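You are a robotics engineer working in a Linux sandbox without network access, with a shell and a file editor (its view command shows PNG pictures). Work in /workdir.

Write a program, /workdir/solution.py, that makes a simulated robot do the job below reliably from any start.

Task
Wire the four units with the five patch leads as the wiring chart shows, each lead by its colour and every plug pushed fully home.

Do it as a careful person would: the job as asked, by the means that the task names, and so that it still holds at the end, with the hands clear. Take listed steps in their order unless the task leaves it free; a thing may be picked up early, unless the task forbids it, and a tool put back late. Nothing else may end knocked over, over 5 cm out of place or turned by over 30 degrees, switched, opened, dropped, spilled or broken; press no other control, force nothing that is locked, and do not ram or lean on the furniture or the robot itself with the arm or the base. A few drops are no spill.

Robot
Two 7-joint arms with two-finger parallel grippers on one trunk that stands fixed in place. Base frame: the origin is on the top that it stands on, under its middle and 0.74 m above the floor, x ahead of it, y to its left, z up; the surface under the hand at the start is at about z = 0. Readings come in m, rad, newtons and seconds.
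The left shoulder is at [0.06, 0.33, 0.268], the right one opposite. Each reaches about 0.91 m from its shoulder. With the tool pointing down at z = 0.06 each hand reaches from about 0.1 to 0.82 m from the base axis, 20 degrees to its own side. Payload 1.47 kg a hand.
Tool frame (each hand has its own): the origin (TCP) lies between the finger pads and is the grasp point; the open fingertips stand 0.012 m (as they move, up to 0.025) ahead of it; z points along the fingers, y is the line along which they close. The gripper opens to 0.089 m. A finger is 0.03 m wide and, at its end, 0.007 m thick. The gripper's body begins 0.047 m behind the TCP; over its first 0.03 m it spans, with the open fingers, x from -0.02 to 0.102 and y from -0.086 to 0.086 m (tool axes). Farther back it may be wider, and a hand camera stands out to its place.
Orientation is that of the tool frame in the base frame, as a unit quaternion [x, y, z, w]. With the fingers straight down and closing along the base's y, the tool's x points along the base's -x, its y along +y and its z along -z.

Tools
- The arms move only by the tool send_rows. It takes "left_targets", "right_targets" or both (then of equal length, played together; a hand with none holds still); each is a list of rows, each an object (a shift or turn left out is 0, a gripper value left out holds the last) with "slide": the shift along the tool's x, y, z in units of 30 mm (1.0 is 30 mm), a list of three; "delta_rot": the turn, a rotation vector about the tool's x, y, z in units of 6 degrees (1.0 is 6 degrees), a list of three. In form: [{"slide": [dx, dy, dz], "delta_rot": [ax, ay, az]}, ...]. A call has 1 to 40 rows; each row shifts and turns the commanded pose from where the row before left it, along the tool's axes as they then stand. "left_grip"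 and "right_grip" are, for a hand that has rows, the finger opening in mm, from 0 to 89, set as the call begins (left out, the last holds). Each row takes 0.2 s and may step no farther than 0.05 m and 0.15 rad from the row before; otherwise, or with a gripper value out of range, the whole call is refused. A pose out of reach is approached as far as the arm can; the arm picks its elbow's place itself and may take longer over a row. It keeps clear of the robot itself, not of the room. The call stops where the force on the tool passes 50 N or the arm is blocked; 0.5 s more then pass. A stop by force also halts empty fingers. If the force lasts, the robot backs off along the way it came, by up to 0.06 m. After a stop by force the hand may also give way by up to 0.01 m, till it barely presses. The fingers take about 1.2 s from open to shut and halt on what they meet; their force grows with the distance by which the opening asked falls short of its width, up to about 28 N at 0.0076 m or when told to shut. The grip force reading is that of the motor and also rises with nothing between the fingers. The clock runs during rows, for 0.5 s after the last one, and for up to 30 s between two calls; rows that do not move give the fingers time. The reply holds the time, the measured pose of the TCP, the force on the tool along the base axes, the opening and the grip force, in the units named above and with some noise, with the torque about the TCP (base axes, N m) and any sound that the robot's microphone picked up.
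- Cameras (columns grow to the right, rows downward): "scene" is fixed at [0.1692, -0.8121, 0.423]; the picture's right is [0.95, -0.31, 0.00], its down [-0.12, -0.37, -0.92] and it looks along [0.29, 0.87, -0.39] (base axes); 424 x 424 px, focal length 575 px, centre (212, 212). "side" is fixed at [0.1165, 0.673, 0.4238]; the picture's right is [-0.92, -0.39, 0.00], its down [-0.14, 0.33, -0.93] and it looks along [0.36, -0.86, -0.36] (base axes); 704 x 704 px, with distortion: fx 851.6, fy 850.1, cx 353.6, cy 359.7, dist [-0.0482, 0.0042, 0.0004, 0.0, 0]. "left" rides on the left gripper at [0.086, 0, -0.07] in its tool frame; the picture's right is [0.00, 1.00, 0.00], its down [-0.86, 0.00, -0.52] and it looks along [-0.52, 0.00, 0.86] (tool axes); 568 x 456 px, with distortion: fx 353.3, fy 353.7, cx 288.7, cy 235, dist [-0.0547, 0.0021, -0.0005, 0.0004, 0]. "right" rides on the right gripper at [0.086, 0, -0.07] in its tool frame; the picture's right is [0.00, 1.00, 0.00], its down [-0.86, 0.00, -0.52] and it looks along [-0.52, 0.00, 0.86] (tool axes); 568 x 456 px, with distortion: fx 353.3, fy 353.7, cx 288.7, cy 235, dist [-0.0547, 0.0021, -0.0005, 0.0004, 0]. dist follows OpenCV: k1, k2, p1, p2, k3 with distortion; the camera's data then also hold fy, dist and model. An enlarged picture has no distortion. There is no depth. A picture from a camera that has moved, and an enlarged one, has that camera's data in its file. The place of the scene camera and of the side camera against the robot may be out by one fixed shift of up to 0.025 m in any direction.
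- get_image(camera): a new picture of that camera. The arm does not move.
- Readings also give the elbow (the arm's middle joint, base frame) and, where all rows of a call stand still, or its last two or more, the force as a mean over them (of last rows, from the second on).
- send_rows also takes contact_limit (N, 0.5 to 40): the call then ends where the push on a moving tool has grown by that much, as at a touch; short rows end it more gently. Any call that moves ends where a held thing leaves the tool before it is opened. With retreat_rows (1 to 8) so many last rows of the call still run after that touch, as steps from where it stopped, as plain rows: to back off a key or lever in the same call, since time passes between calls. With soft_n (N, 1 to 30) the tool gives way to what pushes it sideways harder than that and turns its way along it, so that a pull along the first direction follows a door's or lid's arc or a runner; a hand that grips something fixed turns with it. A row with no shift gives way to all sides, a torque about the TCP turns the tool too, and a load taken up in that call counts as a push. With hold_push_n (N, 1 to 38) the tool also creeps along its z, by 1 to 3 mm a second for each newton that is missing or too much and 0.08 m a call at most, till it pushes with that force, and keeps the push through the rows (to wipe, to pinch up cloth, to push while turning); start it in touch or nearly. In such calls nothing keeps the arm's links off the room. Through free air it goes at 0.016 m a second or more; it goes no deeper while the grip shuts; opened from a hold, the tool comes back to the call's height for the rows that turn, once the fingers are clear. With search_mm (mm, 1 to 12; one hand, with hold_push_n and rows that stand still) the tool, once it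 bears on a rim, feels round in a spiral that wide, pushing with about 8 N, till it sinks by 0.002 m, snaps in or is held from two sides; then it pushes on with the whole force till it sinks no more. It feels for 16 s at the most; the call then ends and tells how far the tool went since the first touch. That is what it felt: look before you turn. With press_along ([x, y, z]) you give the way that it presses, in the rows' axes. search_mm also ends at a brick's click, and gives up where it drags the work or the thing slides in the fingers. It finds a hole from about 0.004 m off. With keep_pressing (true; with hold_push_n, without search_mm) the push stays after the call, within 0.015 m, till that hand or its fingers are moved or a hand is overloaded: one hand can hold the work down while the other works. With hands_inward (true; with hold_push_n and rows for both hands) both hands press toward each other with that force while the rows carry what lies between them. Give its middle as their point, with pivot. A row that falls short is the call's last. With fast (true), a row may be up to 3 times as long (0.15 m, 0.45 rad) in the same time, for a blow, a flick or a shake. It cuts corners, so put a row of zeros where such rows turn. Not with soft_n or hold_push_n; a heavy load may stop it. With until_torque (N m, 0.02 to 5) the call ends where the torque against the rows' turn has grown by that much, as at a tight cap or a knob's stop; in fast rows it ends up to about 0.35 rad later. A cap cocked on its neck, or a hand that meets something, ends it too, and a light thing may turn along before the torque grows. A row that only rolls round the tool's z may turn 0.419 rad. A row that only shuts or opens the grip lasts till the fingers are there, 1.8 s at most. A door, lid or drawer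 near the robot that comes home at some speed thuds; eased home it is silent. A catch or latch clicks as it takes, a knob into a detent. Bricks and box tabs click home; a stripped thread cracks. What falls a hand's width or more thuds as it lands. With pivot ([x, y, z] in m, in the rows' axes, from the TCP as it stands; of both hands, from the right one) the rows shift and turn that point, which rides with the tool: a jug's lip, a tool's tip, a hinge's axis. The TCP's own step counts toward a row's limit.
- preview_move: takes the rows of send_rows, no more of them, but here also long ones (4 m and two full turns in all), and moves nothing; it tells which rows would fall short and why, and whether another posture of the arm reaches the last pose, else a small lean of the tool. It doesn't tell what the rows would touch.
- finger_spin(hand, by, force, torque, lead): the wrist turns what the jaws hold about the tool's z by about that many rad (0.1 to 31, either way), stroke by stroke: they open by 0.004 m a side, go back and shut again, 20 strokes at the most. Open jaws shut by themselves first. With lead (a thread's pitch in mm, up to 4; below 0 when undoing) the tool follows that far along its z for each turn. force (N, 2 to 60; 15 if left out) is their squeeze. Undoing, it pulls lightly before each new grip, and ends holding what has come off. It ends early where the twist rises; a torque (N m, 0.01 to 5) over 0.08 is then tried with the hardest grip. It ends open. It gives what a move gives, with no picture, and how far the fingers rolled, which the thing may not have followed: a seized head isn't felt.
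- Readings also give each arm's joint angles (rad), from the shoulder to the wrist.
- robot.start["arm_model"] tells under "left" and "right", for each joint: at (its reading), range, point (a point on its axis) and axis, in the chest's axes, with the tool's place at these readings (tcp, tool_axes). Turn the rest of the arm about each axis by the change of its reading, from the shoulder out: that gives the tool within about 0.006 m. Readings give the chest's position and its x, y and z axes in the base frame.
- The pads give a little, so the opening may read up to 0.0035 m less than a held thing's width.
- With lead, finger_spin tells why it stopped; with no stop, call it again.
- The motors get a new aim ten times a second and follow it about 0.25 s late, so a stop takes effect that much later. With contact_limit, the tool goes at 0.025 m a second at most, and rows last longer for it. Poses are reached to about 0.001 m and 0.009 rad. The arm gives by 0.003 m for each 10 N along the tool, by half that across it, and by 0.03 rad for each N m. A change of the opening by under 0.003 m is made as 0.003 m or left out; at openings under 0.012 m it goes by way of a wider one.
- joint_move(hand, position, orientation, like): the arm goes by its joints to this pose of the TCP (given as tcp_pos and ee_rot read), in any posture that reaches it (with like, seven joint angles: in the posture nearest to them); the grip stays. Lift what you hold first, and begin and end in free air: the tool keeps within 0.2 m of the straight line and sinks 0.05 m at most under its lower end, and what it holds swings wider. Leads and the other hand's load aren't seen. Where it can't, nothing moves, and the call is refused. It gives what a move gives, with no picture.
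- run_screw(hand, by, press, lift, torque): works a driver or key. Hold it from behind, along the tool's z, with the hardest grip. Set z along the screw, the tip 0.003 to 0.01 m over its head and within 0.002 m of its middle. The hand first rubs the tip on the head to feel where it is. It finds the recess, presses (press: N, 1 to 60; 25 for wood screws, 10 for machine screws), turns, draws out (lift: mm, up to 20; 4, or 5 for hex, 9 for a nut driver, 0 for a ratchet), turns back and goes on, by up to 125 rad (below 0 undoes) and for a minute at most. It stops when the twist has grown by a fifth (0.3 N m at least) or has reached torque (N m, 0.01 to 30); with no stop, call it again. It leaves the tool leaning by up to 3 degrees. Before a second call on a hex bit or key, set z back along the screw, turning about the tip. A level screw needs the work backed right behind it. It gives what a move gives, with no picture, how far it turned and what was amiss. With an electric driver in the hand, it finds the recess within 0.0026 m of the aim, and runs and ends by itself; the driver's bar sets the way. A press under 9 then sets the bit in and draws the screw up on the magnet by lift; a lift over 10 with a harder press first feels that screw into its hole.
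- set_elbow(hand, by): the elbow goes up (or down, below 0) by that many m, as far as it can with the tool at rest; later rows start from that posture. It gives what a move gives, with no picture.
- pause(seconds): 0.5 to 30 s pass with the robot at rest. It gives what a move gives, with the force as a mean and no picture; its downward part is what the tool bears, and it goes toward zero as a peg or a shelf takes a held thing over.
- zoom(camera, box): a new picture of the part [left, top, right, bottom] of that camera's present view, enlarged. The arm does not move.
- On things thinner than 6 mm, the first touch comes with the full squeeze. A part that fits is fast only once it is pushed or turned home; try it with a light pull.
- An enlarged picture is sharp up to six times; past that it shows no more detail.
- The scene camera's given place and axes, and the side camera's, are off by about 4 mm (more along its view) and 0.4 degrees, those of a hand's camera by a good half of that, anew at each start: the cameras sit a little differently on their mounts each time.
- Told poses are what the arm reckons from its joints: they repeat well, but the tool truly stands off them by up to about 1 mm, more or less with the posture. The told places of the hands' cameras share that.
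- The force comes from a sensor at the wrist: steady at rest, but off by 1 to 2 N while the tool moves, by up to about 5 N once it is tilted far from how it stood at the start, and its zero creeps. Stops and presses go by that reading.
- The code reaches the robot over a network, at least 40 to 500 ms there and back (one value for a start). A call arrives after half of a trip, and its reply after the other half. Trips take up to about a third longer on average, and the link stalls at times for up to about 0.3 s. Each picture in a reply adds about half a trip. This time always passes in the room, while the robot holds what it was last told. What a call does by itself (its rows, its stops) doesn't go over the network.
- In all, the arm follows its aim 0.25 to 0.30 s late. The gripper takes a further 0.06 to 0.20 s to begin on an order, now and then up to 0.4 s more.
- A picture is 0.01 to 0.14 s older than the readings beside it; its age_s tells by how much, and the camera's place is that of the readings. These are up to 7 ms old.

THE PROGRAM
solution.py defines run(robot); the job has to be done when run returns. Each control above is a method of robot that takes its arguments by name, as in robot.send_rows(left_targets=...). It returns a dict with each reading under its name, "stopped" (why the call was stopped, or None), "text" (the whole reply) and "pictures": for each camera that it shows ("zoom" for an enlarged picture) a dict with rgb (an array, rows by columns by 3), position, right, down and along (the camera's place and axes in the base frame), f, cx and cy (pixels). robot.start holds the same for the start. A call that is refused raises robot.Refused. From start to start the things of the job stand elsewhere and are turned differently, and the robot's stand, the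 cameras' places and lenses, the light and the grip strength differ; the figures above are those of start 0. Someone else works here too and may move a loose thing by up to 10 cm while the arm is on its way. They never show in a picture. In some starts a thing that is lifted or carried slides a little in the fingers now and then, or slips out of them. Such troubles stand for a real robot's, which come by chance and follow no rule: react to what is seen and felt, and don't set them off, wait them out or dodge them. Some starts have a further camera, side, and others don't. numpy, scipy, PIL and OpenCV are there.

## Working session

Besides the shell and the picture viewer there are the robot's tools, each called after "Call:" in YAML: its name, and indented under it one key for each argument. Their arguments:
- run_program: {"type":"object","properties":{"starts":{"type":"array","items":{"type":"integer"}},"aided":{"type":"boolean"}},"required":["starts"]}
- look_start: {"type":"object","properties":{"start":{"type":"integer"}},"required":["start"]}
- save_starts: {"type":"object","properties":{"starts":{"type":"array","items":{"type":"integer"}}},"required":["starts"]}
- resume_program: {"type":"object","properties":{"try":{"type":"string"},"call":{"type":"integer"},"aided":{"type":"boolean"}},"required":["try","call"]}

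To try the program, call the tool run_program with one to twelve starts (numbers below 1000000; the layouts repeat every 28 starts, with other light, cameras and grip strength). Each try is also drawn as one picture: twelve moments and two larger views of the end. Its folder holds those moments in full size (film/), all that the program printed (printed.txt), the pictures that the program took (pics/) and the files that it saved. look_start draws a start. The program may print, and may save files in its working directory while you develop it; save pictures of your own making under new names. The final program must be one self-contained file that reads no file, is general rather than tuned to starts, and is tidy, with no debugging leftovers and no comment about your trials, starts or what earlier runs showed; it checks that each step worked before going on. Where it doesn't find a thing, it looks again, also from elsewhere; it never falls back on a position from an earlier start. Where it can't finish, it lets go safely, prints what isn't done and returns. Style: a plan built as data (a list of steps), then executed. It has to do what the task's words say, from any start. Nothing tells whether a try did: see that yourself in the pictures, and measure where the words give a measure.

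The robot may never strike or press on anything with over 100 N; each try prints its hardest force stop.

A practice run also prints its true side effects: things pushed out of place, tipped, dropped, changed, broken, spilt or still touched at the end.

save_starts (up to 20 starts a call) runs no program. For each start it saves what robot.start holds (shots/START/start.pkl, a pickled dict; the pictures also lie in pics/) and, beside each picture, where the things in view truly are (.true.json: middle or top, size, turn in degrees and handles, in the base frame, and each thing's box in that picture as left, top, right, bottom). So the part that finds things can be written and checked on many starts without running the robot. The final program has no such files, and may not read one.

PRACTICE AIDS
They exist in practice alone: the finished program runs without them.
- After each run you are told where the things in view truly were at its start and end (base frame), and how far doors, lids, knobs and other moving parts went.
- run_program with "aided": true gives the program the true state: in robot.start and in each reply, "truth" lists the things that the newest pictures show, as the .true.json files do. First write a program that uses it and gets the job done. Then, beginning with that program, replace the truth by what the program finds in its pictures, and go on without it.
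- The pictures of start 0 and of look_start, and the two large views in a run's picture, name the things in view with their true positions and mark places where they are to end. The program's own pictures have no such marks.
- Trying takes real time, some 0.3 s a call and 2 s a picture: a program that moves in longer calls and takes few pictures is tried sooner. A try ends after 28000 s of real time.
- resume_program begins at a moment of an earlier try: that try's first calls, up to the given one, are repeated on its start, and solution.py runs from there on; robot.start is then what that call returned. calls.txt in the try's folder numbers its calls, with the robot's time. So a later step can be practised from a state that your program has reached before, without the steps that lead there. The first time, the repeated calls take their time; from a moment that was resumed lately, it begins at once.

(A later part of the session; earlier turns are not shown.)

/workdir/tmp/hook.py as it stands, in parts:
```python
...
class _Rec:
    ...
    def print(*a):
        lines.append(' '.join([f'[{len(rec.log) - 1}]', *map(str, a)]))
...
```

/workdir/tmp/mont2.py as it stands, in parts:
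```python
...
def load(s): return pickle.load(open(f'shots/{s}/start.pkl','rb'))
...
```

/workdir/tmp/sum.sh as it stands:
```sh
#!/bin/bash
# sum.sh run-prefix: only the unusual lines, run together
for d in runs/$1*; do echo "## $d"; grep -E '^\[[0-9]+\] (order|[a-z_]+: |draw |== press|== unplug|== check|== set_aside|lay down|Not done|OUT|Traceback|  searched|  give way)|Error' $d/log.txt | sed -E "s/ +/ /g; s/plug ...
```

Call:
run_program:
  starts: [364,365,366,367,368,369,370,371,372,373,374,375]

```text
start 364: the program ran to its end; ended at 1184 s after 473 calls; force stops 0; side effects: none; picture: runs/036_start364/film.png
truly, at the start (base frame, m): orange patch lead middle [0.298, 0.093, 0.003]; orange patch plug middle [0.419, 0.118, 0.007], turned -104.0 degrees; orange patch plug middle [0.403, 0.054, 0.007], turned -104.0 degrees; green patch lead middle [0.254, -0.092, 0.003]; green patch plug middle [0.368, -0.125, 0.007], turned -122.0 degrees; green patch plug middle [0.333, -0.181, 0.007], turned -122.0 degrees; yellow patch lead middle [0.239, 0.158, 0.003]; yellow patch plug middle [0.349, 0.201, 0.007], turned -85.0 degrees; yellow patch plug middle [0.355, 0.135, 0.007], turned -85.0 degrees; blue patch lead middle [0.27, -0.319, 0.003]; blue patch plug middle [0.374, -0.262, 0.007], turned -77.0 degrees; blue patch plug middle [0.389, -0.326, 0.007], turned -77.0 degrees; red patch lead middle [0.318, -0.121, 0.009]; red patch plug middle [0.409, -0.046, 0.007], turned -67.0 degrees; red patch plug middle [0.434, -0.107, 0.007], turned -67.0 degrees; small parts carton middle [0.575, 0.258, 0.045], turned -88.0 degrees
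truly, at the end (base frame, m): orange patch lead middle [0.346, 0.144, 0.017]; orange patch plug middle [0.45, 0.108, 0.036], turned -90.0 degrees; orange patch plug middle [0.45, 0.178, 0.036], turned -90.0 degrees; green patch lead middle [0.342, 0.014, 0.014]; green patch plug middle [0.45, 0.064, 0.036], turned -90.0 degrees; green patch plug middle [0.45, -0.044, 0.036], turned -90.0 degrees; yellow patch lead middle [0.351, -0.088, 0.018]; yellow patch plug middle [0.45, 0.02, 0.036], turned -90.0 degrees; yellow patch plug middle [0.45, -0.196, 0.036], turned -90.0 degrees; blue patch lead middle [0.343, -0.167, 0.018]; blue patch plug middle [0.45, -0.088, 0.036], turned -90.0 degrees; blue patch plug middle [0.45, -0.24, 0.036], turned -90.0 degrees; red patch lead middle [0.343, -0.209, 0.017]; red patch plug middle [0.45, -0.132, 0.036], turned -90.0 degrees; red patch plug middle [0.45, -0.284, 0.036], turned -90.0 degrees; white bleeder resistor middle [0.402, 0.368, 0.02], turned -90.0 degrees
[471] == retire  1 1174.0
[473] real 1157 cpu 42 pictures 103

start 365: the program ran to its end; ended at 1031 s after 442 calls; force stops 0; side effects: none; picture: runs/036_start365/film.png
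truly, at the start (base frame, m): orange patch lead middle [0.303, 0.066, 0.003]; orange patch plug middle [0.414, 0.109, 0.007], turned -85.0 degrees; orange patch plug middle [0.42, 0.044, 0.007], turned -84.0 degrees; green patch lead middle [0.306, -0.158, 0.004]; green patch plug middle [0.419, -0.122, 0.007], turned -89.0 degrees; green patch plug middle [0.42, -0.188, 0.007], turned -89.0 degrees; yellow patch lead middle [0.389, 0.222, 0.005]; yellow patch plug middle [0.476, 0.288, 0.007], turned -57.0 degrees; yellow patch plug middle [0.512, 0.233, 0.007], turned -57.0 degrees; blue patch lead middle [0.211, -0.178, 0.003]; blue patch plug middle [0.329, -0.165, 0.007], turned -100.0 degrees; blue patch plug middle [0.318, -0.23, 0.007], turned -100.0 degrees; red patch lead middle [0.226, 0.055, 0.004]; red patch plug middle [0.35, 0.048, 0.007], turned -105.0 degrees; red patch plug middle [0.319, -0.007, 0.007], turned -104.0 degrees; small parts carton middle [0.575, 0.258, 0.045], turned -88.0 degrees
truly, at the end (base frame, m): orange patch lead middle [0.339, 0.147, 0.016]; orange patch plug middle [0.45, 0.178, 0.036], turned -90.0 degrees; orange patch plug middle [0.45, 0.108, 0.036], turned -90.0 degrees; green patch lead middle [0.34, 0.008, 0.016]; green patch plug middle [0.45, 0.064, 0.036], turned -90.0 degrees; green patch plug middle [0.451, -0.044, 0.036], turned -90.0 degrees; yellow patch lead middle [0.352, -0.077, 0.022]; yellow patch plug middle [0.45, 0.02, 0.036], turned -90.0 degrees; yellow patch plug middle [0.45, -0.196, 0.036], turned -90.0 degrees; blue patch lead middle [0.343, -0.165, 0.016]; blue patch plug middle [0.451, -0.088, 0.036], turned -90.0 degrees; blue patch plug middle [0.451, -0.24, 0.036], turned -90.0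 degrees; red patch lead middle [0.343, -0.207, 0.017]; red patch plug middle [0.45, -0.132, 0.036], turned -90.0 degrees; red patch plug middle [0.451, -0.284, 0.036], turned -90.0 degrees; brass thumb nut middle [0.297, 0.379, 0.009], turned -90.0 degrees
[440] == retire  1 1021.5
[442] real 1034 cpu 36 pictures 96

start 366: the program ran to its end; ended at 1129 s after 467 calls; force stops 0; side effects: none; picture: runs/036_start366/film.png
truly, at the start (base frame, m): orange patch lead middle [0.27, 0.086, 0.003]; orange patch plug middle [0.388, 0.104, 0.007], turned -97.0 degrees; orange patch plug middle [0.379, 0.038, 0.007], turned -97.0 degrees; green patch lead middle [0.257, -0.233, 0.003]; green patch plug middle [0.347, -0.154, 0.007], turned -66.0 degrees; green patch plug middle [0.374, -0.214, 0.007], turned -67.0 degrees; yellow patch lead middle [0.376, 0.305, 0.003]; yellow patch plug middle [0.498, 0.302, 0.007], turned -113.0 degrees; yellow patch plug middle [0.472, 0.242, 0.007], turned -113.0 degrees; blue patch lead middle [0.292, -0.288, 0.005]; blue patch plug middle [0.41, -0.293, 0.007], turned -108.0 degrees; blue patch plug middle [0.391, -0.356, 0.007], turned -108.0 degrees; red patch lead middle [0.319, -0.164, 0.004]; red patch plug middle [0.419, -0.099, 0.007], turned -73.0 degrees; red patch plug middle [0.437, -0.162, 0.007], turned -73.0 degrees; wiring chart middle [0.644, -0.024, 0.148], turned -88.0 degrees
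truly, at the end (base frame, m): orange patch lead middle [0.339, 0.147, 0.016]; orange patch plug middle [0.45, 0.178, 0.036], turned -90.0 degrees; orange patch plug middle [0.45, 0.108, 0.036], turned -90.0 degrees; green patch lead middle [0.341, 0.007, 0.015]; green patch plug middle [0.45, 0.064, 0.036], turned -90.0 degrees; green patch plug middle [0.45, -0.044, 0.036], turned -90.0 degrees; yellow patch lead middle [0.351, -0.091, 0.017]; yellow patch plug middle [0.45, 0.02, 0.036], turned -90.0 degrees; yellow patch plug middle [0.451, -0.196, 0.036], turned -90.0 degrees; blue patch lead middle [0.343, -0.166, 0.017]; blue patch plug middle [0.45, -0.088, 0.036], turned -90.0 degrees; blue patch plug middle [0.451, -0.24, 0.036], turned -90.0 degrees; red patch lead middle [0.343, -0.207, 0.016]; red patch plug middle [0.451, -0.132, 0.036], turned -90.0 degrees; red patch plug middle [0.451, -0.284, 0.036], turned -90.0 degrees; brass thumb nut middle [0.297, 0.379, 0.009], turned -90.0 degrees
[464] == retire  1 1114.0
[467] real 1117 cpu 35 pictures 98

start 367: the program ran to its end; ended at 1241 s after 526 calls; force stops 0; side effects: none; picture: runs/036_start367/film.png
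truly, at the start (base frame, m): orange patch lead middle [0.269, 0.114, 0.004]; orange patch plug middle [0.387, 0.089, 0.007], turned -117.0 degrees; orange patch plug middle [0.354, 0.032, 0.007], turned -118.0 degrees; green patch lead middle [0.241, -0.146, 0.008]; green patch plug middle [0.343, -0.17, 0.008], turned -120.0 degrees; green patch plug middle [0.353, -0.19, 0.007], turned -100.0 degrees; yellow patch lead middle [0.26, 0.167, 0.004]; yellow patch plug middle [0.373, 0.205, 0.007], turned -89.0 degrees; yellow patch plug middle [0.374, 0.138, 0.007], turned -88.0 degrees; blue patch lead middle [0.145, -0.189, 0.004]; blue patch plug middle [0.255, -0.133, 0.007], turned -78.0 degrees; blue patch plug middle [0.262, -0.224, 0.007], turned -92.0 degrees; red patch lead middle [0.246, -0.083, 0.003]; red patch plug middle [0.345, -0.018, 0.007], turned -72.0 degrees; red patch plug middle [0.365, -0.08, 0.007], turned -74.0 degrees; wiring chart middle [0.647, -0.05, 0.148], turned -90.0 degrees
truly, at the end (base frame, m): orange patch lead middle [0.352, 0.12, 0.016]; orange patch plug middle [0.45, 0.108, 0.036], turned -90.0 degrees; orange patch plug middle [0.45, 0.178, 0.036], turned -90.0 degrees; green patch lead middle [0.345, -0.006, 0.013]; green patch plug middle [0.45, 0.064, 0.036], turned -90.0 degrees; green patch plug middle [0.45, -0.044, 0.036], turned -90.0 degrees; yellow patch lead middle [0.371, -0.088, 0.022]; yellow patch plug middle [0.45, 0.02, 0.036], turned 90.0 degrees; yellow patch plug middle [0.45, -0.196, 0.036], turned 90.0 degrees; blue patch lead middle [0.343, -0.167, 0.018]; blue patch plug middle [0.45, -0.088, 0.036], turned -90.0 degrees; blue patch plug middle [0.45, -0.24, 0.036], turned -90.0 degrees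; red patch lead middle [0.344, -0.205, 0.015]; red patch plug middle [0.45, -0.132, 0.036], turned -90.0 degrees; red patch plug middle [0.451, -0.284, 0.036], turned -90.0 degrees; brass thumb nut middle [0.297, 0.379, 0.009], turned -90.0 degrees
[524] == retire  1 1232.3
[526] real 1387 cpu 49 pictures 119

start 368: the program ran to its end; ended at 1020 s after 461 calls; force stops 0; side effects: none; picture: runs/036_start368/film.png
truly, at the start (base frame, m): orange patch lead middle [0.292, 0.082, 0.003]; orange patch plug middle [0.41, 0.083, 0.007], turned -106.0 degrees; orange patch plug middle [0.392, 0.019, 0.007], turned -106.0 degrees; green patch lead middle [0.234, -0.195, 0.003]; green patch plug middle [0.341, -0.145, 0.007], turned -81.0 degrees; green patch plug middle [0.351, -0.21, 0.007], turned -81.0 degrees; yellow patch lead middle [0.261, 0.23, 0.003]; yellow patch plug middle [0.374, 0.193, 0.007], turned -124.0 degrees; yellow patch plug middle [0.337, 0.138, 0.007], turned -124.0 degrees; blue patch lead middle [0.288, -0.345, 0.003]; blue patch plug middle [0.378, -0.267, 0.007], turned -65.0 degrees; blue patch plug middle [0.406, -0.327, 0.007], turned -65.0 degrees; red patch lead middle [0.32, -0.07, 0.003]; red patch plug middle [0.435, -0.038, 0.007], turned -90.0 degrees; red patch plug middle [0.434, -0.104, 0.007], turned -90.0 degrees; wiring chart middle [0.647, -0.05, 0.148], turned -90.0 degrees
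truly, at the end (base frame, m): orange patch lead middle [0.339, 0.148, 0.016]; orange patch plug middle [0.45, 0.178, 0.036], turned -90.0 degrees; orange patch plug middle [0.45, 0.108, 0.036], turned -90.0 degrees; green patch lead middle [0.34, 0.005, 0.016]; green patch plug middle [0.45, 0.064, 0.036], turned -90.0 degrees; green patch plug middle [0.45, -0.044, 0.036], turned -90.0 degrees; yellow patch lead middle [0.351, -0.087, 0.017]; yellow patch plug middle [0.45, 0.02, 0.036], turned -90.0 degrees; yellow patch plug middle [0.45, -0.196, 0.036], turned -90.0 degrees; blue patch lead middle [0.342, -0.165, 0.018]; blue patch plug middle [0.451, -0.088, 0.036], turned -90.0 degrees; blue patch plug middle [0.451, -0.24, 0.036], turned -90.0 degrees; red patch lead middle [0.343, -0.205, 0.015]; red patch plug middle [0.451, -0.132, 0.036], turned -90.0 degrees; red patch plug middle [0.451, -0.284, 0.036], turned -90.0 degrees; brass thumb nut middle [0.297, 0.379, 0.009], turned -90.0 degrees
[459] == retire  1 1011.5
[461] real 1031 cpu 37 pictures 96

start 369: the program ran to its end; ended at 1037 s after 464 calls; force stops 0; side effects: none; picture: runs/036_start369/film.png
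truly, at the start (base frame, m): orange patch lead middle [0.278, 0.092, 0.003]; orange patch plug middle [0.396, 0.106, 0.007], turned -99.0 degrees; orange patch plug middle [0.385, 0.041, 0.007], turned -99.0 degrees; green patch lead middle [0.175, -0.089, 0.003]; green patch plug middle [0.291, -0.059, 0.007], turned -92.0 degrees; green patch plug middle [0.289, -0.125, 0.007], turned -92.0 degrees; yellow patch lead middle [0.264, 0.219, 0.003]; yellow patch plug middle [0.383, 0.21, 0.007], turned -110.0 degrees; yellow patch plug middle [0.36, 0.148, 0.007], turned -110.0 degrees; blue patch lead middle [0.305, -0.288, 0.003]; blue patch plug middle [0.423, -0.306, 0.007], turned -115.0 degrees; blue patch plug middle [0.395, -0.366, 0.007], turned -115.0 degrees; red patch lead middle [0.298, -0.142, 0.003]; red patch plug middle [0.395, -0.074, 0.007], turned -71.0 degrees; red patch plug middle [0.416, -0.136, 0.007], turned -71.0 degrees; wiring chart middle [0.648, -0.033, 0.148], turned -90.0 degrees
truly, at the end (base frame, m): orange patch lead middle [0.34, 0.149, 0.015]; orange patch plug middle [0.45, 0.178, 0.036], turned -90.0 degrees; orange patch plug middle [0.45, 0.108, 0.036], turned -90.0 degrees; green patch lead middle [0.34, 0.01, 0.016]; green patch plug middle [0.45, 0.064, 0.036], turned -90.0 degrees; green patch plug middle [0.45, -0.044, 0.036], turned -90.0 degrees; yellow patch lead middle [0.35, -0.088, 0.019]; yellow patch plug middle [0.45, 0.02, 0.036], turned -90.0 degrees; yellow patch plug middle [0.45, -0.196, 0.036], turned -90.0 degrees; blue patch lead middle [0.343, -0.166, 0.017]; blue patch plug middle [0.45, -0.088, 0.036], turned -90.0 degrees; blue patch plug middle [0.451, -0.24, 0.036], turned -90.0 degrees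; red patch lead middle [0.343, -0.206, 0.014]; red patch plug middle [0.45, -0.132, 0.036], turned -90.0 degrees; red patch plug middle [0.45, -0.284, 0.036], turned -90.0 degrees; white bleeder resistor middle [0.402, 0.368, 0.02], turned -90.0 degrees
[462] == retire  1 1028.5
[464] real 1040 cpu 35 pictures 99

start 370: the program ran to its end; ended at 1245 s after 486 calls; force stops 0; side effects: none; picture: runs/036_start370/film.png
truly, at the start (base frame, m): orange patch lead middle [0.262, 0.104, 0.003]; orange patch plug middle [0.38, 0.117, 0.007], turned -100.0 degrees; orange patch plug middle [0.368, 0.052, 0.007], turned -100.0 degrees; green patch lead middle [0.152, -0.107, 0.004]; green patch plug middle [0.263, -0.06, 0.007], turned -84.0 degrees; green patch plug middle [0.27, -0.141, 0.007], turned -90.0 degrees; yellow patch lead middle [0.268, 0.262, 0.003]; yellow patch plug middle [0.383, 0.292, 0.007], turned -92.0 degrees; yellow patch plug middle [0.381, 0.226, 0.007], turned -92.0 degrees; blue patch lead middle [0.267, -0.333, 0.003]; blue patch plug middle [0.361, -0.26, 0.007], turned -68.0 degrees; blue patch plug middle [0.385, -0.321, 0.007], turned -68.0 degrees; red patch lead middle [0.254, -0.144, 0.003]; red patch plug middle [0.339, -0.061, 0.007], turned -64.0 degrees; red patch plug middle [0.37, -0.12, 0.007], turned -62.0 degrees; small parts carton middle [0.525, 0.258, 0.045], turned -88.0 degrees
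truly, at the end (base frame, m): orange patch lead middle [0.289, 0.147, 0.016]; orange patch plug middle [0.4, 0.178, 0.036], turned -90.0 degrees; orange patch plug middle [0.4, 0.108, 0.036], turned -90.0 degrees; green patch lead middle [0.29, 0.012, 0.015]; green patch plug middle [0.4, 0.064, 0.036], turned -90.0 degrees; green patch plug middle [0.401, -0.044, 0.036], turned -90.0 degrees; yellow patch lead middle [0.3, -0.088, 0.019]; yellow patch plug middle [0.4, 0.02, 0.036], turned -89.0 degrees; yellow patch plug middle [0.4, -0.196, 0.036], turned -90.0 degrees; blue patch lead middle [0.293, -0.166, 0.017]; blue patch plug middle [0.4, -0.088, 0.036], turned -90.0 degrees; blue patch plug middle [0.4, -0.24, 0.036], turned -90.0 degrees; red patch lead middle [0.293, -0.208, 0.016]; red patch plug middle [0.4, -0.132, 0.036], turned -90.0 degrees; red patch plug middle [0.4, -0.284, 0.036], turned -90.0 degrees; brass thumb nut middle [0.247, 0.379, 0.009], turned -90.0 degrees
[484] == retire  1 1235.8
[486] real 1159 cpu 36 pictures 100

start 371: the program ran to its end; ended at 1106 s after 492 calls; force stops 0; side effects: none; picture: runs/036_start371/film.png
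truly, at the start (base frame, m): orange patch lead middle [0.3, 0.092, 0.004]; orange patch plug middle [0.417, 0.115, 0.007], turned -100.0 degrees; orange patch plug middle [0.405, 0.05, 0.007], turned -100.0 degrees; green patch lead middle [0.22, -0.155, 0.003]; green patch plug middle [0.337, -0.136, 0.007], turned -97.0 degrees; green patch plug middle [0.329, -0.202, 0.007], turned -97.0 degrees; yellow patch lead middle [0.295, 0.229, 0.003]; yellow patch plug middle [0.414, 0.233, 0.007], turned -104.0 degrees; yellow patch plug middle [0.398, 0.169, 0.007], turned -104.0 degrees; blue patch lead middle [0.251, -0.285, 0.003]; blue patch plug middle [0.369, -0.272, 0.007], turned -100.0 degrees; blue patch plug middle [0.358, -0.337, 0.007], turned -100.0 degrees; red patch lead middle [0.225, 0.092, 0.003]; red patch plug middle [0.34, 0.063, 0.007], turned -120.0 degrees; red patch plug middle [0.307, 0.006, 0.007], turned -120.0 degrees; wiring chart middle [0.647, -0.05, 0.148], turned -90.0 degrees
truly, at the end (base frame, m): orange patch lead middle [0.342, 0.131, 0.016]; orange patch plug middle [0.45, 0.178, 0.036], turned -90.0 degrees; orange patch plug middle [0.45, 0.108, 0.036], turned -90.0 degrees; green patch lead middle [0.341, 0.008, 0.014]; green patch plug middle [0.45, 0.064, 0.036], turned -90.0 degrees; green patch plug middle [0.45, -0.044, 0.036], turned -90.0 degrees; yellow patch lead middle [0.35, -0.087, 0.018]; yellow patch plug middle [0.45, 0.02, 0.036], turned -90.0 degrees; yellow patch plug middle [0.451, -0.196, 0.036], turned -90.0 degrees; blue patch lead middle [0.343, -0.166, 0.018]; blue patch plug middle [0.451, -0.088, 0.036], turned -90.0 degrees; blue patch plug middle [0.451, -0.24, 0.036], turned -90.0 degrees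; red patch lead middle [0.344, -0.199, 0.016]; red patch plug middle [0.45, -0.132, 0.036], turned -90.0 degrees; red patch plug middle [0.451, -0.284, 0.036], turned -90.0 degrees; white bleeder resistor middle [0.402, 0.368, 0.02], turned -90.0 degrees
[490] == retire  1 1097.8
[492] real 1150 cpu 38 pictures 105

start 372: the program ran to its end; ended at 981 s after 459 calls; force stops 0; side effects: none; picture: runs/036_start372/film.png
truly, at the start (base frame, m): orange patch lead middle [0.299, 0.07, 0.003]; orange patch plug middle [0.417, 0.087, 0.007], turned -97.0 degrees; orange patch plug middle [0.408, 0.022, 0.007], turned -97.0 degrees; green patch lead middle [0.235, -0.222, 0.003]; green patch plug middle [0.325, -0.144, 0.007], turned -66.0 degrees; green patch plug middle [0.352, -0.205, 0.007], turned -66.0 degrees; yellow patch lead middle [0.267, 0.272, 0.003]; yellow patch plug middle [0.386, 0.27, 0.007], turned -107.0 degrees; yellow patch plug middle [0.367, 0.206, 0.007], turned -107.0 degrees; blue patch lead middle [0.222, -0.355, 0.003]; blue patch plug middle [0.314, -0.28, 0.007], turned -67.0 degrees; blue patch plug middle [0.34, -0.34, 0.007], turned -67.0 degrees; red patch lead middle [0.221, -0.023, 0.003]; red patch plug middle [0.339, -0.004, 0.007], turned -97.0 degrees; red patch plug middle [0.331, -0.069, 0.007], turned -97.0 degrees; wiring chart middle [0.639, -0.061, 0.148], turned -89.0 degrees
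truly, at the end (base frame, m): orange patch lead middle [0.339, 0.148, 0.016]; orange patch plug middle [0.45, 0.178, 0.036], turned -90.0 degrees; orange patch plug middle [0.45, 0.108, 0.036], turned -90.0 degrees; green patch lead middle [0.341, 0.005, 0.015]; green patch plug middle [0.45, 0.064, 0.036], turned -90.0 degrees; green patch plug middle [0.45, -0.044, 0.036], turned -90.0 degrees; yellow patch lead middle [0.351, -0.087, 0.017]; yellow patch plug middle [0.45, 0.02, 0.036], turned -90.0 degrees; yellow patch plug middle [0.45, -0.196, 0.036], turned -90.0 degrees; blue patch lead middle [0.342, -0.161, 0.018]; blue patch plug middle [0.45, -0.088, 0.036], turned -90.0 degrees; blue patch plug middle [0.45, -0.24, 0.036], turned -90.0 degrees; red patch lead middle [0.343, -0.207, 0.015]; red patch plug middle [0.45, -0.132, 0.036], turned -90.0 degrees; red patch plug middle [0.45, -0.284, 0.036], turned -90.0 degrees; brass thumb nut middle [0.297, 0.379, 0.009], turned -90.0 degrees
[456] == retire  1 967.6
[459] real 1010 cpu 36 pictures 98

start 373: the program ran to its end; ended at 1115 s after 471 calls; force stops 0; side effects: none; picture: runs/036_start373/film.png
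truly, at the start (base frame, m): orange patch lead middle [0.285, 0.024, 0.003]; orange patch plug middle [0.368, 0.108, 0.007], turned -61.0 degrees; orange patch plug middle [0.401, 0.051, 0.007], turned -61.0 degrees; green patch lead middle [0.174, -0.08, 0.003]; green patch plug middle [0.285, -0.039, 0.007], turned -86.0 degrees; green patch plug middle [0.29, -0.105, 0.007], turned -86.0 degrees; yellow patch lead middle [0.273, 0.185, 0.003]; yellow patch plug middle [0.385, 0.225, 0.007], turned -86.0 degrees; yellow patch plug middle [0.389, 0.159, 0.007], turned -86.0 degrees; blue patch lead middle [0.222, -0.292, 0.003]; blue patch plug middle [0.33, -0.242, 0.007], turned -81.0 degrees; blue patch plug middle [0.34, -0.308, 0.007], turned -81.0 degrees; red patch lead middle [0.257, -0.115, 0.004]; red patch plug middle [0.356, -0.048, 0.007], turned -72.0 degrees; red patch plug middle [0.376, -0.111, 0.007], turned -73.0 degrees; wiring chart middle [0.64, -0.038, 0.148], turned -90.0 degrees
truly, at the end (base frame, m): orange patch lead middle [0.339, 0.145, 0.016]; orange patch plug middle [0.45, 0.178, 0.036], turned -90.0 degrees; orange patch plug middle [0.45, 0.108, 0.036], turned -90.0 degrees; green patch lead middle [0.34, 0.011, 0.014]; green patch plug middle [0.45, 0.064, 0.036], turned -90.0 degrees; green patch plug middle [0.45, -0.044, 0.036], turned -90.0 degrees; yellow patch lead middle [0.35, -0.09, 0.019]; yellow patch plug middle [0.45, 0.02, 0.036], turned -90.0 degrees; yellow patch plug middle [0.451, -0.196, 0.036], turned -90.0 degrees; blue patch lead middle [0.343, -0.166, 0.016]; blue patch plug middle [0.45, -0.088, 0.036], turned -90.0 degrees; blue patch plug middle [0.451, -0.24, 0.036], turned -90.0 degrees;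 red patch lead middle [0.343, -0.209, 0.018]; red patch plug middle [0.45, -0.132, 0.036], turned -90.0 degrees; red patch plug middle [0.451, -0.284, 0.036], turned -90.0 degrees; brass thumb nut middle [0.297, 0.379, 0.009], turned -90.0 degrees
[469] == retire  1 1106.8
[471] real 1096 cpu 41 pictures 102

start 374: the program ran to its end; ended at 1021 s after 462 calls; force stops 0; side effects: none; picture: runs/036_start374/film.png
truly, at the start (base frame, m): orange patch lead middle [0.308, 0.107, 0.006]; orange patch plug middle [0.429, 0.108, 0.007], turned -113.0 degrees; orange patch plug middle [0.403, 0.047, 0.007], turned -112.0 degrees; green patch lead middle [0.225, -0.166, 0.003]; green patch plug middle [0.343, -0.153, 0.007], turned -100.0 degrees; green patch plug middle [0.332, -0.218, 0.007], turned -100.0 degrees; yellow patch lead middle [0.221, 0.052, 0.004]; yellow patch plug middle [0.307, 0.135, 0.007], turned -63.0 degrees; yellow patch plug middle [0.338, 0.076, 0.007], turned -63.0 degrees; blue patch lead middle [0.322, -0.269, 0.003]; blue patch plug middle [0.412, -0.187, 0.007], turned -69.0 degrees; blue patch plug middle [0.435, -0.249, 0.007], turned -69.0 degrees; red patch lead middle [0.254, 0.009, 0.004]; red patch plug middle [0.37, -0.019, 0.007], turned -118.0 degrees; red patch plug middle [0.338, -0.076, 0.007], turned -121.0 degrees; small parts carton middle [0.575, 0.258, 0.045], turned -88.0 degrees
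truly, at the end (base frame, m): orange patch lead middle [0.342, 0.132, 0.018]; orange patch plug middle [0.45, 0.178, 0.036], turned -90.0 degrees; orange patch plug middle [0.45, 0.108, 0.036], turned -90.0 degrees; green patch lead middle [0.341, 0.01, 0.014]; green patch plug middle [0.45, 0.064, 0.036], turned -90.0 degrees; green patch plug middle [0.45, -0.044, 0.036], turned -90.0 degrees; yellow patch lead middle [0.351, -0.087, 0.017]; yellow patch plug middle [0.45, 0.02, 0.036], turned -90.0 degrees; yellow patch plug middle [0.451, -0.196, 0.036], turned -90.0 degrees; blue patch lead middle [0.343, -0.17, 0.017]; blue patch plug middle [0.45, -0.088, 0.036], turned -90.0 degrees; blue patch plug middle [0.45, -0.24, 0.036], turned -90.0 degrees; red patch lead middle [0.343, -0.206, 0.016]; red patch plug middle [0.45, -0.132, 0.036], turned -90.0 degrees; red patch plug middle [0.45, -0.284, 0.036], turned -90.0 degrees; brass thumb nut middle [0.297, 0.379, 0.009], turned -90.0 degrees
[460] == retire  1 1013.8
[462] real 1069 cpu 38 pictures 96

start 375: the program ran to its end; ended at 1103 s after 460 calls; force stops 0; side effects: none; picture: runs/036_start375/film.png
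truly, at the start (base frame, m): orange patch lead middle [0.278, 0.049, 0.003]; orange patch plug middle [0.387, 0.096, 0.007], turned -83.0 degrees; orange patch plug middle [0.395, 0.031, 0.007], turned -83.0 degrees; green patch lead middle [0.312, -0.219, 0.003]; green patch plug middle [0.402, -0.142, 0.007], turned -65.0 degrees; green patch plug middle [0.429, -0.202, 0.007], turned -65.0 degrees; yellow patch lead middle [0.306, 0.214, 0.003]; yellow patch plug middle [0.403, 0.283, 0.007], turned -71.0 degrees; yellow patch plug middle [0.425, 0.22, 0.007], turned -71.0 degrees; blue patch lead middle [0.207, -0.18, 0.004]; blue patch plug middle [0.325, -0.162, 0.007], turned -97.0 degrees; blue patch plug middle [0.315, -0.228, 0.007], turned -97.0 degrees; red patch lead middle [0.235, -0.071, 0.003]; red patch plug middle [0.327, 0.004, 0.007], turned -67.0 degrees; red patch plug middle [0.353, -0.056, 0.007], turned -67.0 degrees; small parts carton middle [0.575, 0.258, 0.045], turned -88.0 degrees
truly, at the end (base frame, m): orange patch lead middle [0.339, 0.147, 0.016]; orange patch plug middle [0.45, 0.178, 0.036], turned -90.0 degrees; orange patch plug middle [0.45, 0.108, 0.036], turned -90.0 degrees; green patch lead middle [0.341, 0.007, 0.014]; green patch plug middle [0.45, 0.064, 0.036], turned -90.0 degrees; green patch plug middle [0.45, -0.044, 0.036], turned -90.0 degrees; yellow patch lead middle [0.351, -0.088, 0.018]; yellow patch plug middle [0.45, 0.02, 0.036], turned -90.0 degrees; yellow patch plug middle [0.45, -0.196, 0.036], turned -90.0 degrees; blue patch lead middle [0.343, -0.166, 0.016]; blue patch plug middle [0.45, -0.088, 0.036], turned -89.0 degrees; blue patch plug middle [0.45, -0.24, 0.036], turned -90.0 degrees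; red patch lead middle [0.343, -0.208, 0.016]; red patch plug middle [0.45, -0.132, 0.036], turned -90.0 degrees; red patch plug middle [0.45, -0.284, 0.036], turned -90.0 degrees; brass thumb nut middle [0.297, 0.379, 0.009], turned -90.0 degrees
[457] == retire  1 1089.9
[460] real 1075 cpu 35 pictures 96
```

```bash
cd /workdir; cat > tmp/gain.py <<'E'
import re,glob,sys,numpy as np
rows=[]
for d in sorted(glob.glob(f'/workdir/runs/{sys.argv[1]}_start*')):
    L=open(d+'/log.txt').read().splitlines(); cl=None; pushes=[]; second=[]; inpress=False
    for l in L:
        if m:=re.search(r'clearance (\S+) tilt (\S+)',l): cl=(float(m[1]),float(m[2])); pushes=[]; inpress=False
        if '== press_home' in l: inpress=True; second=[]
        if m:=re.search(r'pushed (\d+) left (\S+) \[(.*?)\] (\S+)',l): (second if inpress else pushes).append((int(m[1]),float(m[2]),m[3],m[4]))
        if m:=re.search(r'gained (\S+)',l): rows.append((d[-12:],l.split()[0],cl,float(m[1]),pushes,len(second)))
g=np.array([r[3] for r in rows]); print(len(g),np.percentile(g,[0,5,25,50,75,95,100]).round(2))
for r in sorted(rows,key=lambda r:-r[3])[:14]: print(*r)
print()
doubt=[r for r in rows if abs(r[2][1])>=2.5 or r[2][0]<=3]
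print(len(doubt),'doubtful',[(r[2],r[3]) for r in doubt])
print('pushes in re-press',np.bincount([r[5] for r in rows]))
E
python3 tmp/gain.py 036; tmp/sum.sh 036 110 | head -60
```

```text
120 [0.   0.1  0.2  0.5  0.7  2.12 3.6 ]
036_start375 [188] (6.8, 0.9) 3.6 [(21, -2.5, '-1.3 -0.7 -0.7', 'snap')] 3
036_start375 [391] (6.7, -0.5) 3.6 [(21, -2.8, '-1.2 -0.3 -1.2', 'snap')] 3
036_start369 [436] (5.6, -0.6) 2.8 [(21, -1.4, '-1.9  0.2 -0.1', 'snap')] 3
036_start372 [317] (4.8, -0.1) 2.5 [(21, -1.2, '-1.  -0.1 -0.2', 'snap')] 3
036_start375 [228] (5.2, -0.7) 2.5 [(21, -1.5, ' 0.3 -0.1 -0.8', 'snap')] 3
036_start375 [347] (6.6, -0.1) 2.5 [(21, -1.9, '-1.7 -0.2 -0.1', 'snap')] 3
036_start364 [362] (7.0, -0.8) 2.1 [(21, -1.1, '-0.7  0.2  0.3', 'snap')] 3
036_start372 [396] (12.5, -0.2) 2.0 [(21, -1.6, '-1.3 -0.1 -0.2', 'snap')] 3
036_start364 [164] (6.0, -3.3) 1.7 [(21, -2.6, '-1.8 -0.1 -0.5', 'snap')] 3
036_start369 [393] (6.6, -0.3) 1.5 [(21, -1.3, '-1.  0.  0.', 'snap')] 3
036_start364 [323] (5.2, -0.9) 1.3 [(21, -1.0, '-0.8  0.3  0.1', 'snap')] 3
036_start369 [317] (6.4, -0.5) 1.3 [(21, -0.8, '-0.8 -0.3  0. ', 'snap')] 3
036_start372 [153] (3.9, -2.9) 1.2 [(21, -1.1, '-0.8 -0.4 -0.4', 'snap')] 3
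036_start372 [190] (5.6, -0.6) 1.2 [(21, -1.5, '-0.5 -0.2 -0.4', 'snap')] 3

33 doubtful [((6.0, -3.3), 1.7), ((5.4, -2.5), 0.2), ((2.4, -3.7), 0.4), ((2.2, -4.1), 0.3), ((4.2, -3.5), 0.7), ((4.4, 3.0), 0.1), ((3.2, -3.4), 0.2), ((4.1, 4.6), 0.1), ((5.5, 4.1), 0.2), ((2.5, -4.6), 0.5), ((3.0, -2.2), 0.4), ((5.2, 3.7), 0.1), ((5.0, 4.0), 0.1), ((2.0, -4.6), 0.4), ((2.8, -4.0), 0.2), ((3.7, -2.6), 1.0), ((3.0, -3.6), 0.5), ((1.1, -6.4), 0.1), ((3.5, -2.9), 0.2), ((4.3, 4.0), 0.8), ((7.8, 5.6), 0.7), ((5.8, 3.3), 0.5), ((3.8, -5.1), 0.2), ((3.7, -3.4), 0.4), ((6.1, 2.8), 0.3), ((4.3, -2.6), 0.2), ((3.9, -2.9), 1.2), ((4.0, -3.4), 0.5), ((3.8, -3.5), 0.2), ((3.6, -3.2), 0.4), ((4.0, -2.6), 0.5), ((5.2, -4.1), 0.3), ((2.2, -0.3), 0.5)]
pushes in re-press [ 0 39 14 67]
## runs/036_start364
[39] order green red yellow orange blue 1.8 over ['rg', 'oy', 'yo'] crossed ['rg', 'og', 'br']; [46] fingers do not get to green plug: stopped in row 19 (left hand): force on tool changed by as much as was ; [74] == press_home 1 195.9; [115] == press_home 1 292.8; [155] == press_home 1 414.4; [191] == press_home 1 490.8; [235] == press_home 1 619.6; [272] == press_home 1 701.3; [314] == press_home 1 822.4; [351] == press_home 1 899.2; [398] == press_home 1 1028.6; [434] == press_home 1 1111.5; [450] == check 1 1145.4; 
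## runs/036_start365
[39] order blue red orange green yellow 1.3 over ['ro', 'gb'] crossed ['gb', 'gr', 'yo']; [65] == press_home 1 152.8; [102] == press_home 1 224.9; [140] == press_home 1 346.2; [174] == press_home 1 411.7; [215] == press_home 1 525.4; [249] == press_home 1 590.6; [288] == press_home 1 698.8; [317] searched 9.4; [327] == press_home 1 770.5; [360] searched 10.8; [370] == press_home 1 898.1; [406] == press_home 1 973.7; [419] == check 1 997.0; 
## runs/036_start366
[39] order red orange green yellow blue 1.0 over ['rg', 'bg'] crossed ['gr', 'br']; [65] == press_home 1 166.6; [99] == press_home 1 236.1; [139] == press_home 1 348.4; [178] == press_home 1 426.1; [219] == press_home 1 544.9; [257] == press_home 1 621.9; [304] == press_home 1 758.3; [344] == press_home 1 845.3; [376] searched 10.7; [387] == press_home 1 963.8; [424] == press_home 1 1041.7; [441] == check 1 1076.0; 
## runs/036_start367
[39] order orange green red yellow blue 2.6 over ['oy', 'yo', 'gr', 'bg'] crossed ['yo', 'rg']; [66] == press_home 1 136.4; [106] == press_home 1 205.7; [141] green plug has shifted too far in fingers; [199] == press_home 1 511.8; [234] == press_home 1 570.6; [274] == press_home 1 675.5; [309] == press_home 1 736.5; [352] == press_home 1 848.1; [391] == press_home 1 920.0; [451] == press_home 1 1112.7; [488] == press_home 1 1182.4; [503] == check 1 1211.1; 
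## runs/036_start368
[39] order red yellow orange green blue 1.9 over [] crossed ['gr', 'br', 'oy', 'gy']; [66] == press_home 1 155.0; [100] == press_home 1 218.5; [141] == press_home 1 331.2; [176] == press_home 1 398.2; [208] searched 10.1; [218] == press_home 1 506.4; [256] == press_home 1 575.0; [300] == press_home 1 688.1; [338] == press_home 1 757.0; [380] == press_home 1 871.3; [418] == press_home 1 945.8; [433] == check 1 972.2; 
## runs/036_start369
[39] order green red yellow orange blue 0.8 over ['gr'] crossed ['og', 'br']; [66] == press_home 1 144.8; [105] == press_home 1 220.8; [144] == press_home 1 325.9; [178] == press_home 1 390.4; [217] == press_home 1 501.5; [242] fingers shut to 14.5 mm at yellow plug; [265] == press_home 1 600.3; [306] == press_home 1 704.6; [342] == press_home 1 775.5; [384] == press_home 1 890.9; [422] == press_home 1 966.3; [441] == check 1 1005.0; 
## runs/036_start370
[39] order orange green red yellow blue 0.6 over ['gr'] crossed ['br']; [72] == press_home 1 181.7; [111] == press_home 1 268.5; [145] searched 10.1; [155] == press_home 1 403.8; [193] == press_home 1 491.3; [237] == press_home 1 616.0; [277] == press_home 1 707.1; [318] == press_home 1 841.2; [358] == press_home 1 933.0; [402] == press_home 1 1064.1; [444] == press_home 1 1160.3; [461] == check 1 1198.5; 
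## runs/036_start371
[39] order red orange green yellow blue 1.4 over ['ro', 'or'] crossed ['gr', 'br', 'yo']; [66] == press_home 1 156.4; [100] == press_home 1 218.8; [142] == press_home 1 329.2; [178] == press_home 1 392.4; [214] green plug has shifted too far in fingers; [242] == press_home 1 590.2; [280] == press_home 1 660.9; [326] == press_home 1 774.1; [362] == press_home 1 841.7; [395] searched 10.8; [411] == press_home 1 959.3; [448] == press_home 1 1030.7; [463] == check 1 1057.7; 
## runs/036_start372
[2] calibrate: joint_move was refused: it found no way there; nothing moved; [41] order red orange green yellow blue 0.3 over [] crossed ['gr']; [68] == press_home 1 149.9; [101] == press_home 1 209.5; [142] == press_home 1 314.3; [178] == press_home 1 379.4; [225] == press_home 1 493.2; [264] == press_home 1 561.3; [307] == press_home 1 679.0; [346] == press_home 1 754.2; [385] == press_home 1 860.5; [421] == press_home 1 926.7; [435] == check 1 945.8; 
## runs/036_start373
[39] order orange blue red green yellow 0.8 over ['rg'] crossed ['yo', 'rb']; [67] == press_home 1 164.8; [105] == press_home 1 243.2; [146] == press_home 1 362.8; [186] == press_home 1 440.4; [231] == press_home 1 563.7; [264] == press_home 1 634.0; [308] == press_home 1 751.1; [348] == press_home 1 839.4; [393] == press_home 1 965.1; [422] searched 10.6; [431] == press_home 1 1050.0; [448] == check 1 1078.2; 
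## runs/036_start374
[39] order red green blue yellow orange 2.3 over ['ry', 'oy', 'yr', 'gb'] crossed ['gr', 'br', 'yg', 'og']; [66] == press_home 1 153.8; [100] == press_home 1 217.8; [145] == press_home 1 338.4; [181] == press_home 1 412.9; [226] == press_home 1 534.0; [263] == press_home 1 602.8; [305] == press_home 1 715.3; [344] == press_home 1 788.9; [386] == press_home 1 898.2; [424] == press_home 1 966.0; [439] == check 1 990.7; 
## runs/036_start375
[39] order orange blue red green yellow 1.1 over ['bg'] crossed ['gb', 'gr']; [66] == press_home 1 157.5; [99] == press_home 1 223.9; [140] == press_home 1 336.0; [176] == press_home 1 411.1; [217] == press_home 1 537.7; [255] == press_home 1 615.6; [295] == press_home 1 730.6; [334] == press_home 1 811.9; [379] == press_home 1 946.9; [421] == press_home 1 1036.5; [436] == check 1 1061.8; 
```

```bash
cd /workdir; cat > tmp/gain2.py <<'E'
import re,glob,sys,numpy as np
rows=[]
for d in sorted(glob.glob(f'/workdir/runs/{sys.argv[1]}_start*')):
    L=open(d+'/log.txt').read().splitlines(); cl=None; second=[]; inpress=False; gain=None
    for l in L:
        if m:=re.search(r'clearance (\S+) tilt (\S+)',l): cl=(float(m[1]),float(m[2])); inpress=False
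        if '== press_home' in l: inpress=True; second=[]
        if m:=re.search(r'pushed (\d+) left (\S+) \[(.*?)\] (\S+)',l):
            if inpress: second.append(float(m[2]))
        if m:=re.search(r'gained (\S+)',l): gain=float(m[1])
        if m:=re.search(r'  socket (\d+) \[(.*?)\]',l):
            x=float(m[2].split()[0])
            if inpress and gain is not None: rows.append((d[-12:],int(m[1]),cl,gain,'seen before',before,'after',x,'diff',round(x-before,1),'left',second, 'first gain', round(-before-second[0],1))); gain=None; inpress=False
            else: before=x
for r in sorted(rows,key=lambda r:-r[3])[:14]: print(*r)
df=np.array([r[9] for r in rows]); print('seen diff',np.percentile(df,[0,5,25,50,75,95,100]))
df=np.array([r[-1] for r in rows]); print('first gain',np.percentile(df,[0,5,25,50,75,95,100]))
for r in sorted(rows,key=lambda r:-r[9])[:6]: print(*r)
E
python3 tmp/gain2.py 036; grep -n -B1 -A6 "joint_move was refused" runs/036_start372/log.txt | cut -c1-200; grep -B6 -A3 "shut to 14.5" runs/036_start369/log.txt | cut -c1-200
```

```text
036_start375 5 (6.8, 0.9) 3.6 seen before 0.1 after 1.0 diff 0.9 left [-0.4, -0.5, -3.6] first gain 0.3
036_start375 3 (6.7, -0.5) 3.6 seen before 0.1 after -0.0 diff -0.1 left [-0.4, -0.9, -3.6] first gain 0.3
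036_start369 5 (5.6, -0.6) 2.8 seen before -0.4 after -0.6 diff -0.2 left [0.2, -0.1, -2.3] first gain 0.2
036_start372 3 (4.8, -0.1) 2.5 seen before -0.1 after -0.3 diff -0.2 left [-0.2, -0.6, -2.2] first gain 0.3
036_start375 9 (5.2, -0.7) 2.5 seen before 0.2 after -0.5 diff -0.7 left [-0.4, -0.7, -2.7] first gain 0.2
036_start375 2 (6.6, -0.1) 2.5 seen before 0.2 after 0.5 diff 0.3 left [-0.6, -0.8, -2.6] first gain 0.4
036_start364 0 (7.0, -0.8) 2.1 seen before -1.2 after -1.2 diff 0.0 left [1.0, 0.6, -0.8] first gain 0.2
036_start372 5 (12.5, -0.2) 2.0 seen before 0.6 after 0.8 diff 0.2 left [-0.7, -0.8, -2.5] first gain 0.1
036_start364 9 (6.0, -3.3) 1.7 seen before -0.2 after -0.2 diff 0.0 left [-0.2, -0.8, -1.4] first gain 0.4
036_start369 8 (6.6, -0.3) 1.5 seen before -0.4 after -0.4 diff 0.0 left [0.1, 0.0, -1.0] first gain 0.3
036_start364 1 (5.2, -0.9) 1.3 seen before -1.2 after -1.0 diff 0.2 left [1.0, 0.7, -0.1] first gain 0.2
036_start369 0 (6.4, -0.5) 1.3 seen before -1.3 after -1.3 diff 0.0 left [1.2, 1.2, 0.1] first gain 0.1
036_start372 0 (3.9, -2.9) 1.2 seen before -0.5 after -0.1 diff 0.4 left [0.2, 0.3, -0.6] first gain 0.3
036_start372 1 (5.6, -0.6) 1.2 seen before -0.4 after -0.2 diff 0.2 left [0.1, -0.1, -0.7] first gain 0.3
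seen diff [-2.    -0.51  -0.2    0.     0.125  0.4    2.1  ]
first gain [0.    0.095 0.1   0.2   0.2   0.4   0.5  ]
036_start370 5 (15.9, -0.4) 0.4 seen before -1.5 after 0.6 diff 2.1 left [1.2, 1.2, 1.0] first gain 0.3
036_start370 6 (8.9, 0.4) 0.0 seen before -1.1 after 0.4 diff 1.5 left [1.1, 0.9, 1.0] first gain 0.0
036_start375 5 (6.8, 0.9) 3.6 seen before 0.1 after 1.0 diff 0.9 left [-0.4, -0.5, -3.6] first gain 0.3
036_start366 5 (4.6, -1.4) 0.6 seen before 0.6 after 1.3 diff 0.7 left [-0.8, -1.0, -1.4] first gain 0.2
036_start368 8 (1.1, -6.4) 0.1 seen before 1.4 after 1.9 diff 0.5 left [-1.5] first gain 0.1
036_start370 0 (5.3, -0.4) 0.5 seen before 0.3 after 0.7 diff 0.4 left [-0.5, -0.6, -0.9] first gain 0.2
1-[0] == calibrate right 1 0.0
2:[2] calibrate: joint_move was refused: it found no way there; nothing moved
3-[2] == calibrate right 2 2.3
4-[8] == calibrate left 1 11.4
5-[15] == find_units  1 24.0
6-[26] mounts {'right': array([ 0.3,  3.3, -1.7]), 'left': array([-0.4, -0.7, -3.5])}
7-[26] rack [460.8 459.7] [ 177.5  107.4   63.2   19.3  -44.8  -88.5 -132.7 -196.6 -240.7 -284.4]
8-[26] == read_chart  1 37.1
[232]   socket 7 [-0.7  0.1  0. ] [1.0, 1.0, 0.68]
[232] == plug_in yellow 2 526.1
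[237] loose o(383 43 6 -9)(393 108 7 -9) y(342 -15 10 51) b(392 -364 6 -27)(420 -303 7 -44)
[239] take yellow [342.2 -15.1  10. ] 51 pitch -20 again [0.9 0.  0. ] 1.00
[239]   grasp [6.0, 22.0, 1.5] entry [34, 0] barred notbare 0.70
[241]   shut 14.5 [ 0.1  0.  -0.1]
[242] plug_in: the fingers shut to 14.5 mm at the yellow plug
[243] == plug_in yellow 3 556.2
[247] loose o(383 43 6 -9)(393 107 7 -9) y(342 -14 7 59) b(392 -364 6 -27)(420 -303 7 -44)
[249] take yellow [341.9 -14.1   7.3] 59 pitch -4 again [ 0.2 -0.1  0. ] 1.00
```

```bash
cd /workdir; python3 - <<'E'
import pickle,numpy as np
np.set_printoptions(precision=3,suppress=True,linewidth=200)
L=pickle.load(open('runs/036_start372/rec.pkl','rb'))
for i,(n,a,r) in enumerate(L[:14]):
    if isinstance(r,str): print(i,n,a,r); continue
    print(i,n,{k:(len(v) if 'targets' in k else v) for k,v in a.items()}, r.get('stopped'))
    if 'right_tcp_pos' in r: print('   R',np.array(r['right_tcp_pos']),np.array(r['right_joint angles']),' L',np.array(r['left_tcp_pos']),np.array(r['left_joint angles']))
E
grep -l "refused" runs/0[23]*/log.txt; grep -h "refused" runs/0[23]*/log.txt | cut -c1-160 | sort | uniq -c
```

```text
0 start {} None
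   R [ 0.35  -0.177  0.353] [ 1.087 -0.574 -0.429  2.15  -0.229  1.524 -2.41 ]  L [0.383 0.082 0.32 ] [ 0.646 -0.246  0.007  2.035  0.002  1.353 -2.489]
1 send_rows {'right_targets': 8} None
   R [ 0.269 -0.38   0.249] [ 0.719 -1.246 -0.593  2.662 -0.559  1.648 -2.684]  L [0.383 0.082 0.32 ] [ 0.646 -0.246  0.007  2.037  0.002  1.351 -2.489]
2 joint_move {'hand': 'right', 'position': [0.27, -0.38, 0.25], 'orientation': [0.0, 1.0, 0.0, 6.123233995736766e-17], 'like': [-1.8, 1.45, 2.3, 2.6, -0.85, 1.8, -2.15]} it found no way there; nothing moved
3 send_rows {'right_targets': 2} None
   R [ 0.271 -0.38   0.251] [ 0.724 -1.237 -0.593  2.653 -0.557  1.649 -2.684]  L [0.383 0.082 0.32 ] [ 0.646 -0.246  0.009  2.035  0.002  1.353 -2.489]
4 joint_move {'hand': 'right', 'position': [0.27, -0.38, 0.25], 'orientation': [0.0, 1.0, 0.0, 6.123233995736766e-17], 'like': [-1.8, 1.45, 2.3, 2.6, -0.85, 1.8, -2.15]} None
   R [ 0.27 -0.38  0.25] [-1.913  1.604  2.461  2.597 -0.773  2.014 -2.283]  L [0.383 0.082 0.32 ] [ 0.646 -0.246  0.007  2.035  0.002  1.353 -2.489]
5 send_rows {'right_targets': 3} None
   R [ 0.27 -0.38  0.25] [-1.911  1.602  2.459  2.595 -0.773  2.016 -2.283]  L [0.383 0.082 0.32 ] [ 0.646 -0.246  0.007  2.035  0.002  1.351 -2.489]
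6 get_image {'camera': 'right'} None
7 send_rows {'right_targets': 6} None
   R [ 0.23  -0.26   0.249] [-1.969  1.283  2.683  2.724 -0.442  1.66  -2.15 ]  L [0.383 0.083 0.32 ] [ 0.646 -0.246  0.007  2.037  0.002  1.351 -2.489]
8 get_image {'camera': 'right'} None
9 send_rows {'right_targets': 5} None
   R [ 0.27  -0.381  0.251] [-2.119  1.447  2.466  2.62  -0.7    1.852 -2.447]  L [0.383 0.082 0.32 ] [ 0.646 -0.246  0.009  2.035  0.002  1.351 -2.489]
10 send_rows {'left_targets': 10} None
   R [ 0.27  -0.38   0.251] [-2.119  1.445  2.468  2.621 -0.7    1.852 -2.447]  L [0.27 0.38 0.25] [ 0.49  -1.122 -0.482  2.679 -0.429  1.538 -2.859]
11 joint_move {'hand': 'left', 'position': [0.27, 0.38, 0.25], 'orientation': [0.0, 1.0, 0.0, 6.123233995736766e-17], 'like': [-1.8, 1.45, 2.3, 2.6, -0.85, 1.8, -2.15]} None
   R [ 0.27  -0.38   0.251] [-2.119  1.445  2.468  2.621 -0.7    1.85  -2.447]  L [0.27 0.38 0.25] [-1.913  1.606  2.459  2.597 -0.775  2.012 -2.281]
12 send_rows {'left_targets': 3} None
   R [ 0.27  -0.38   0.251] [-2.119  1.445  2.468  2.621 -0.7    1.852 -2.447]  L [0.269 0.38  0.251] [-1.913  1.604  2.461  2.595 -0.77   2.016 -2.283]
13 get_image {'camera': 'left'} None
runs/036_start372/log.txt
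      1 [2] calibrate: joint_move was refused: it found no way there; nothing moved
```

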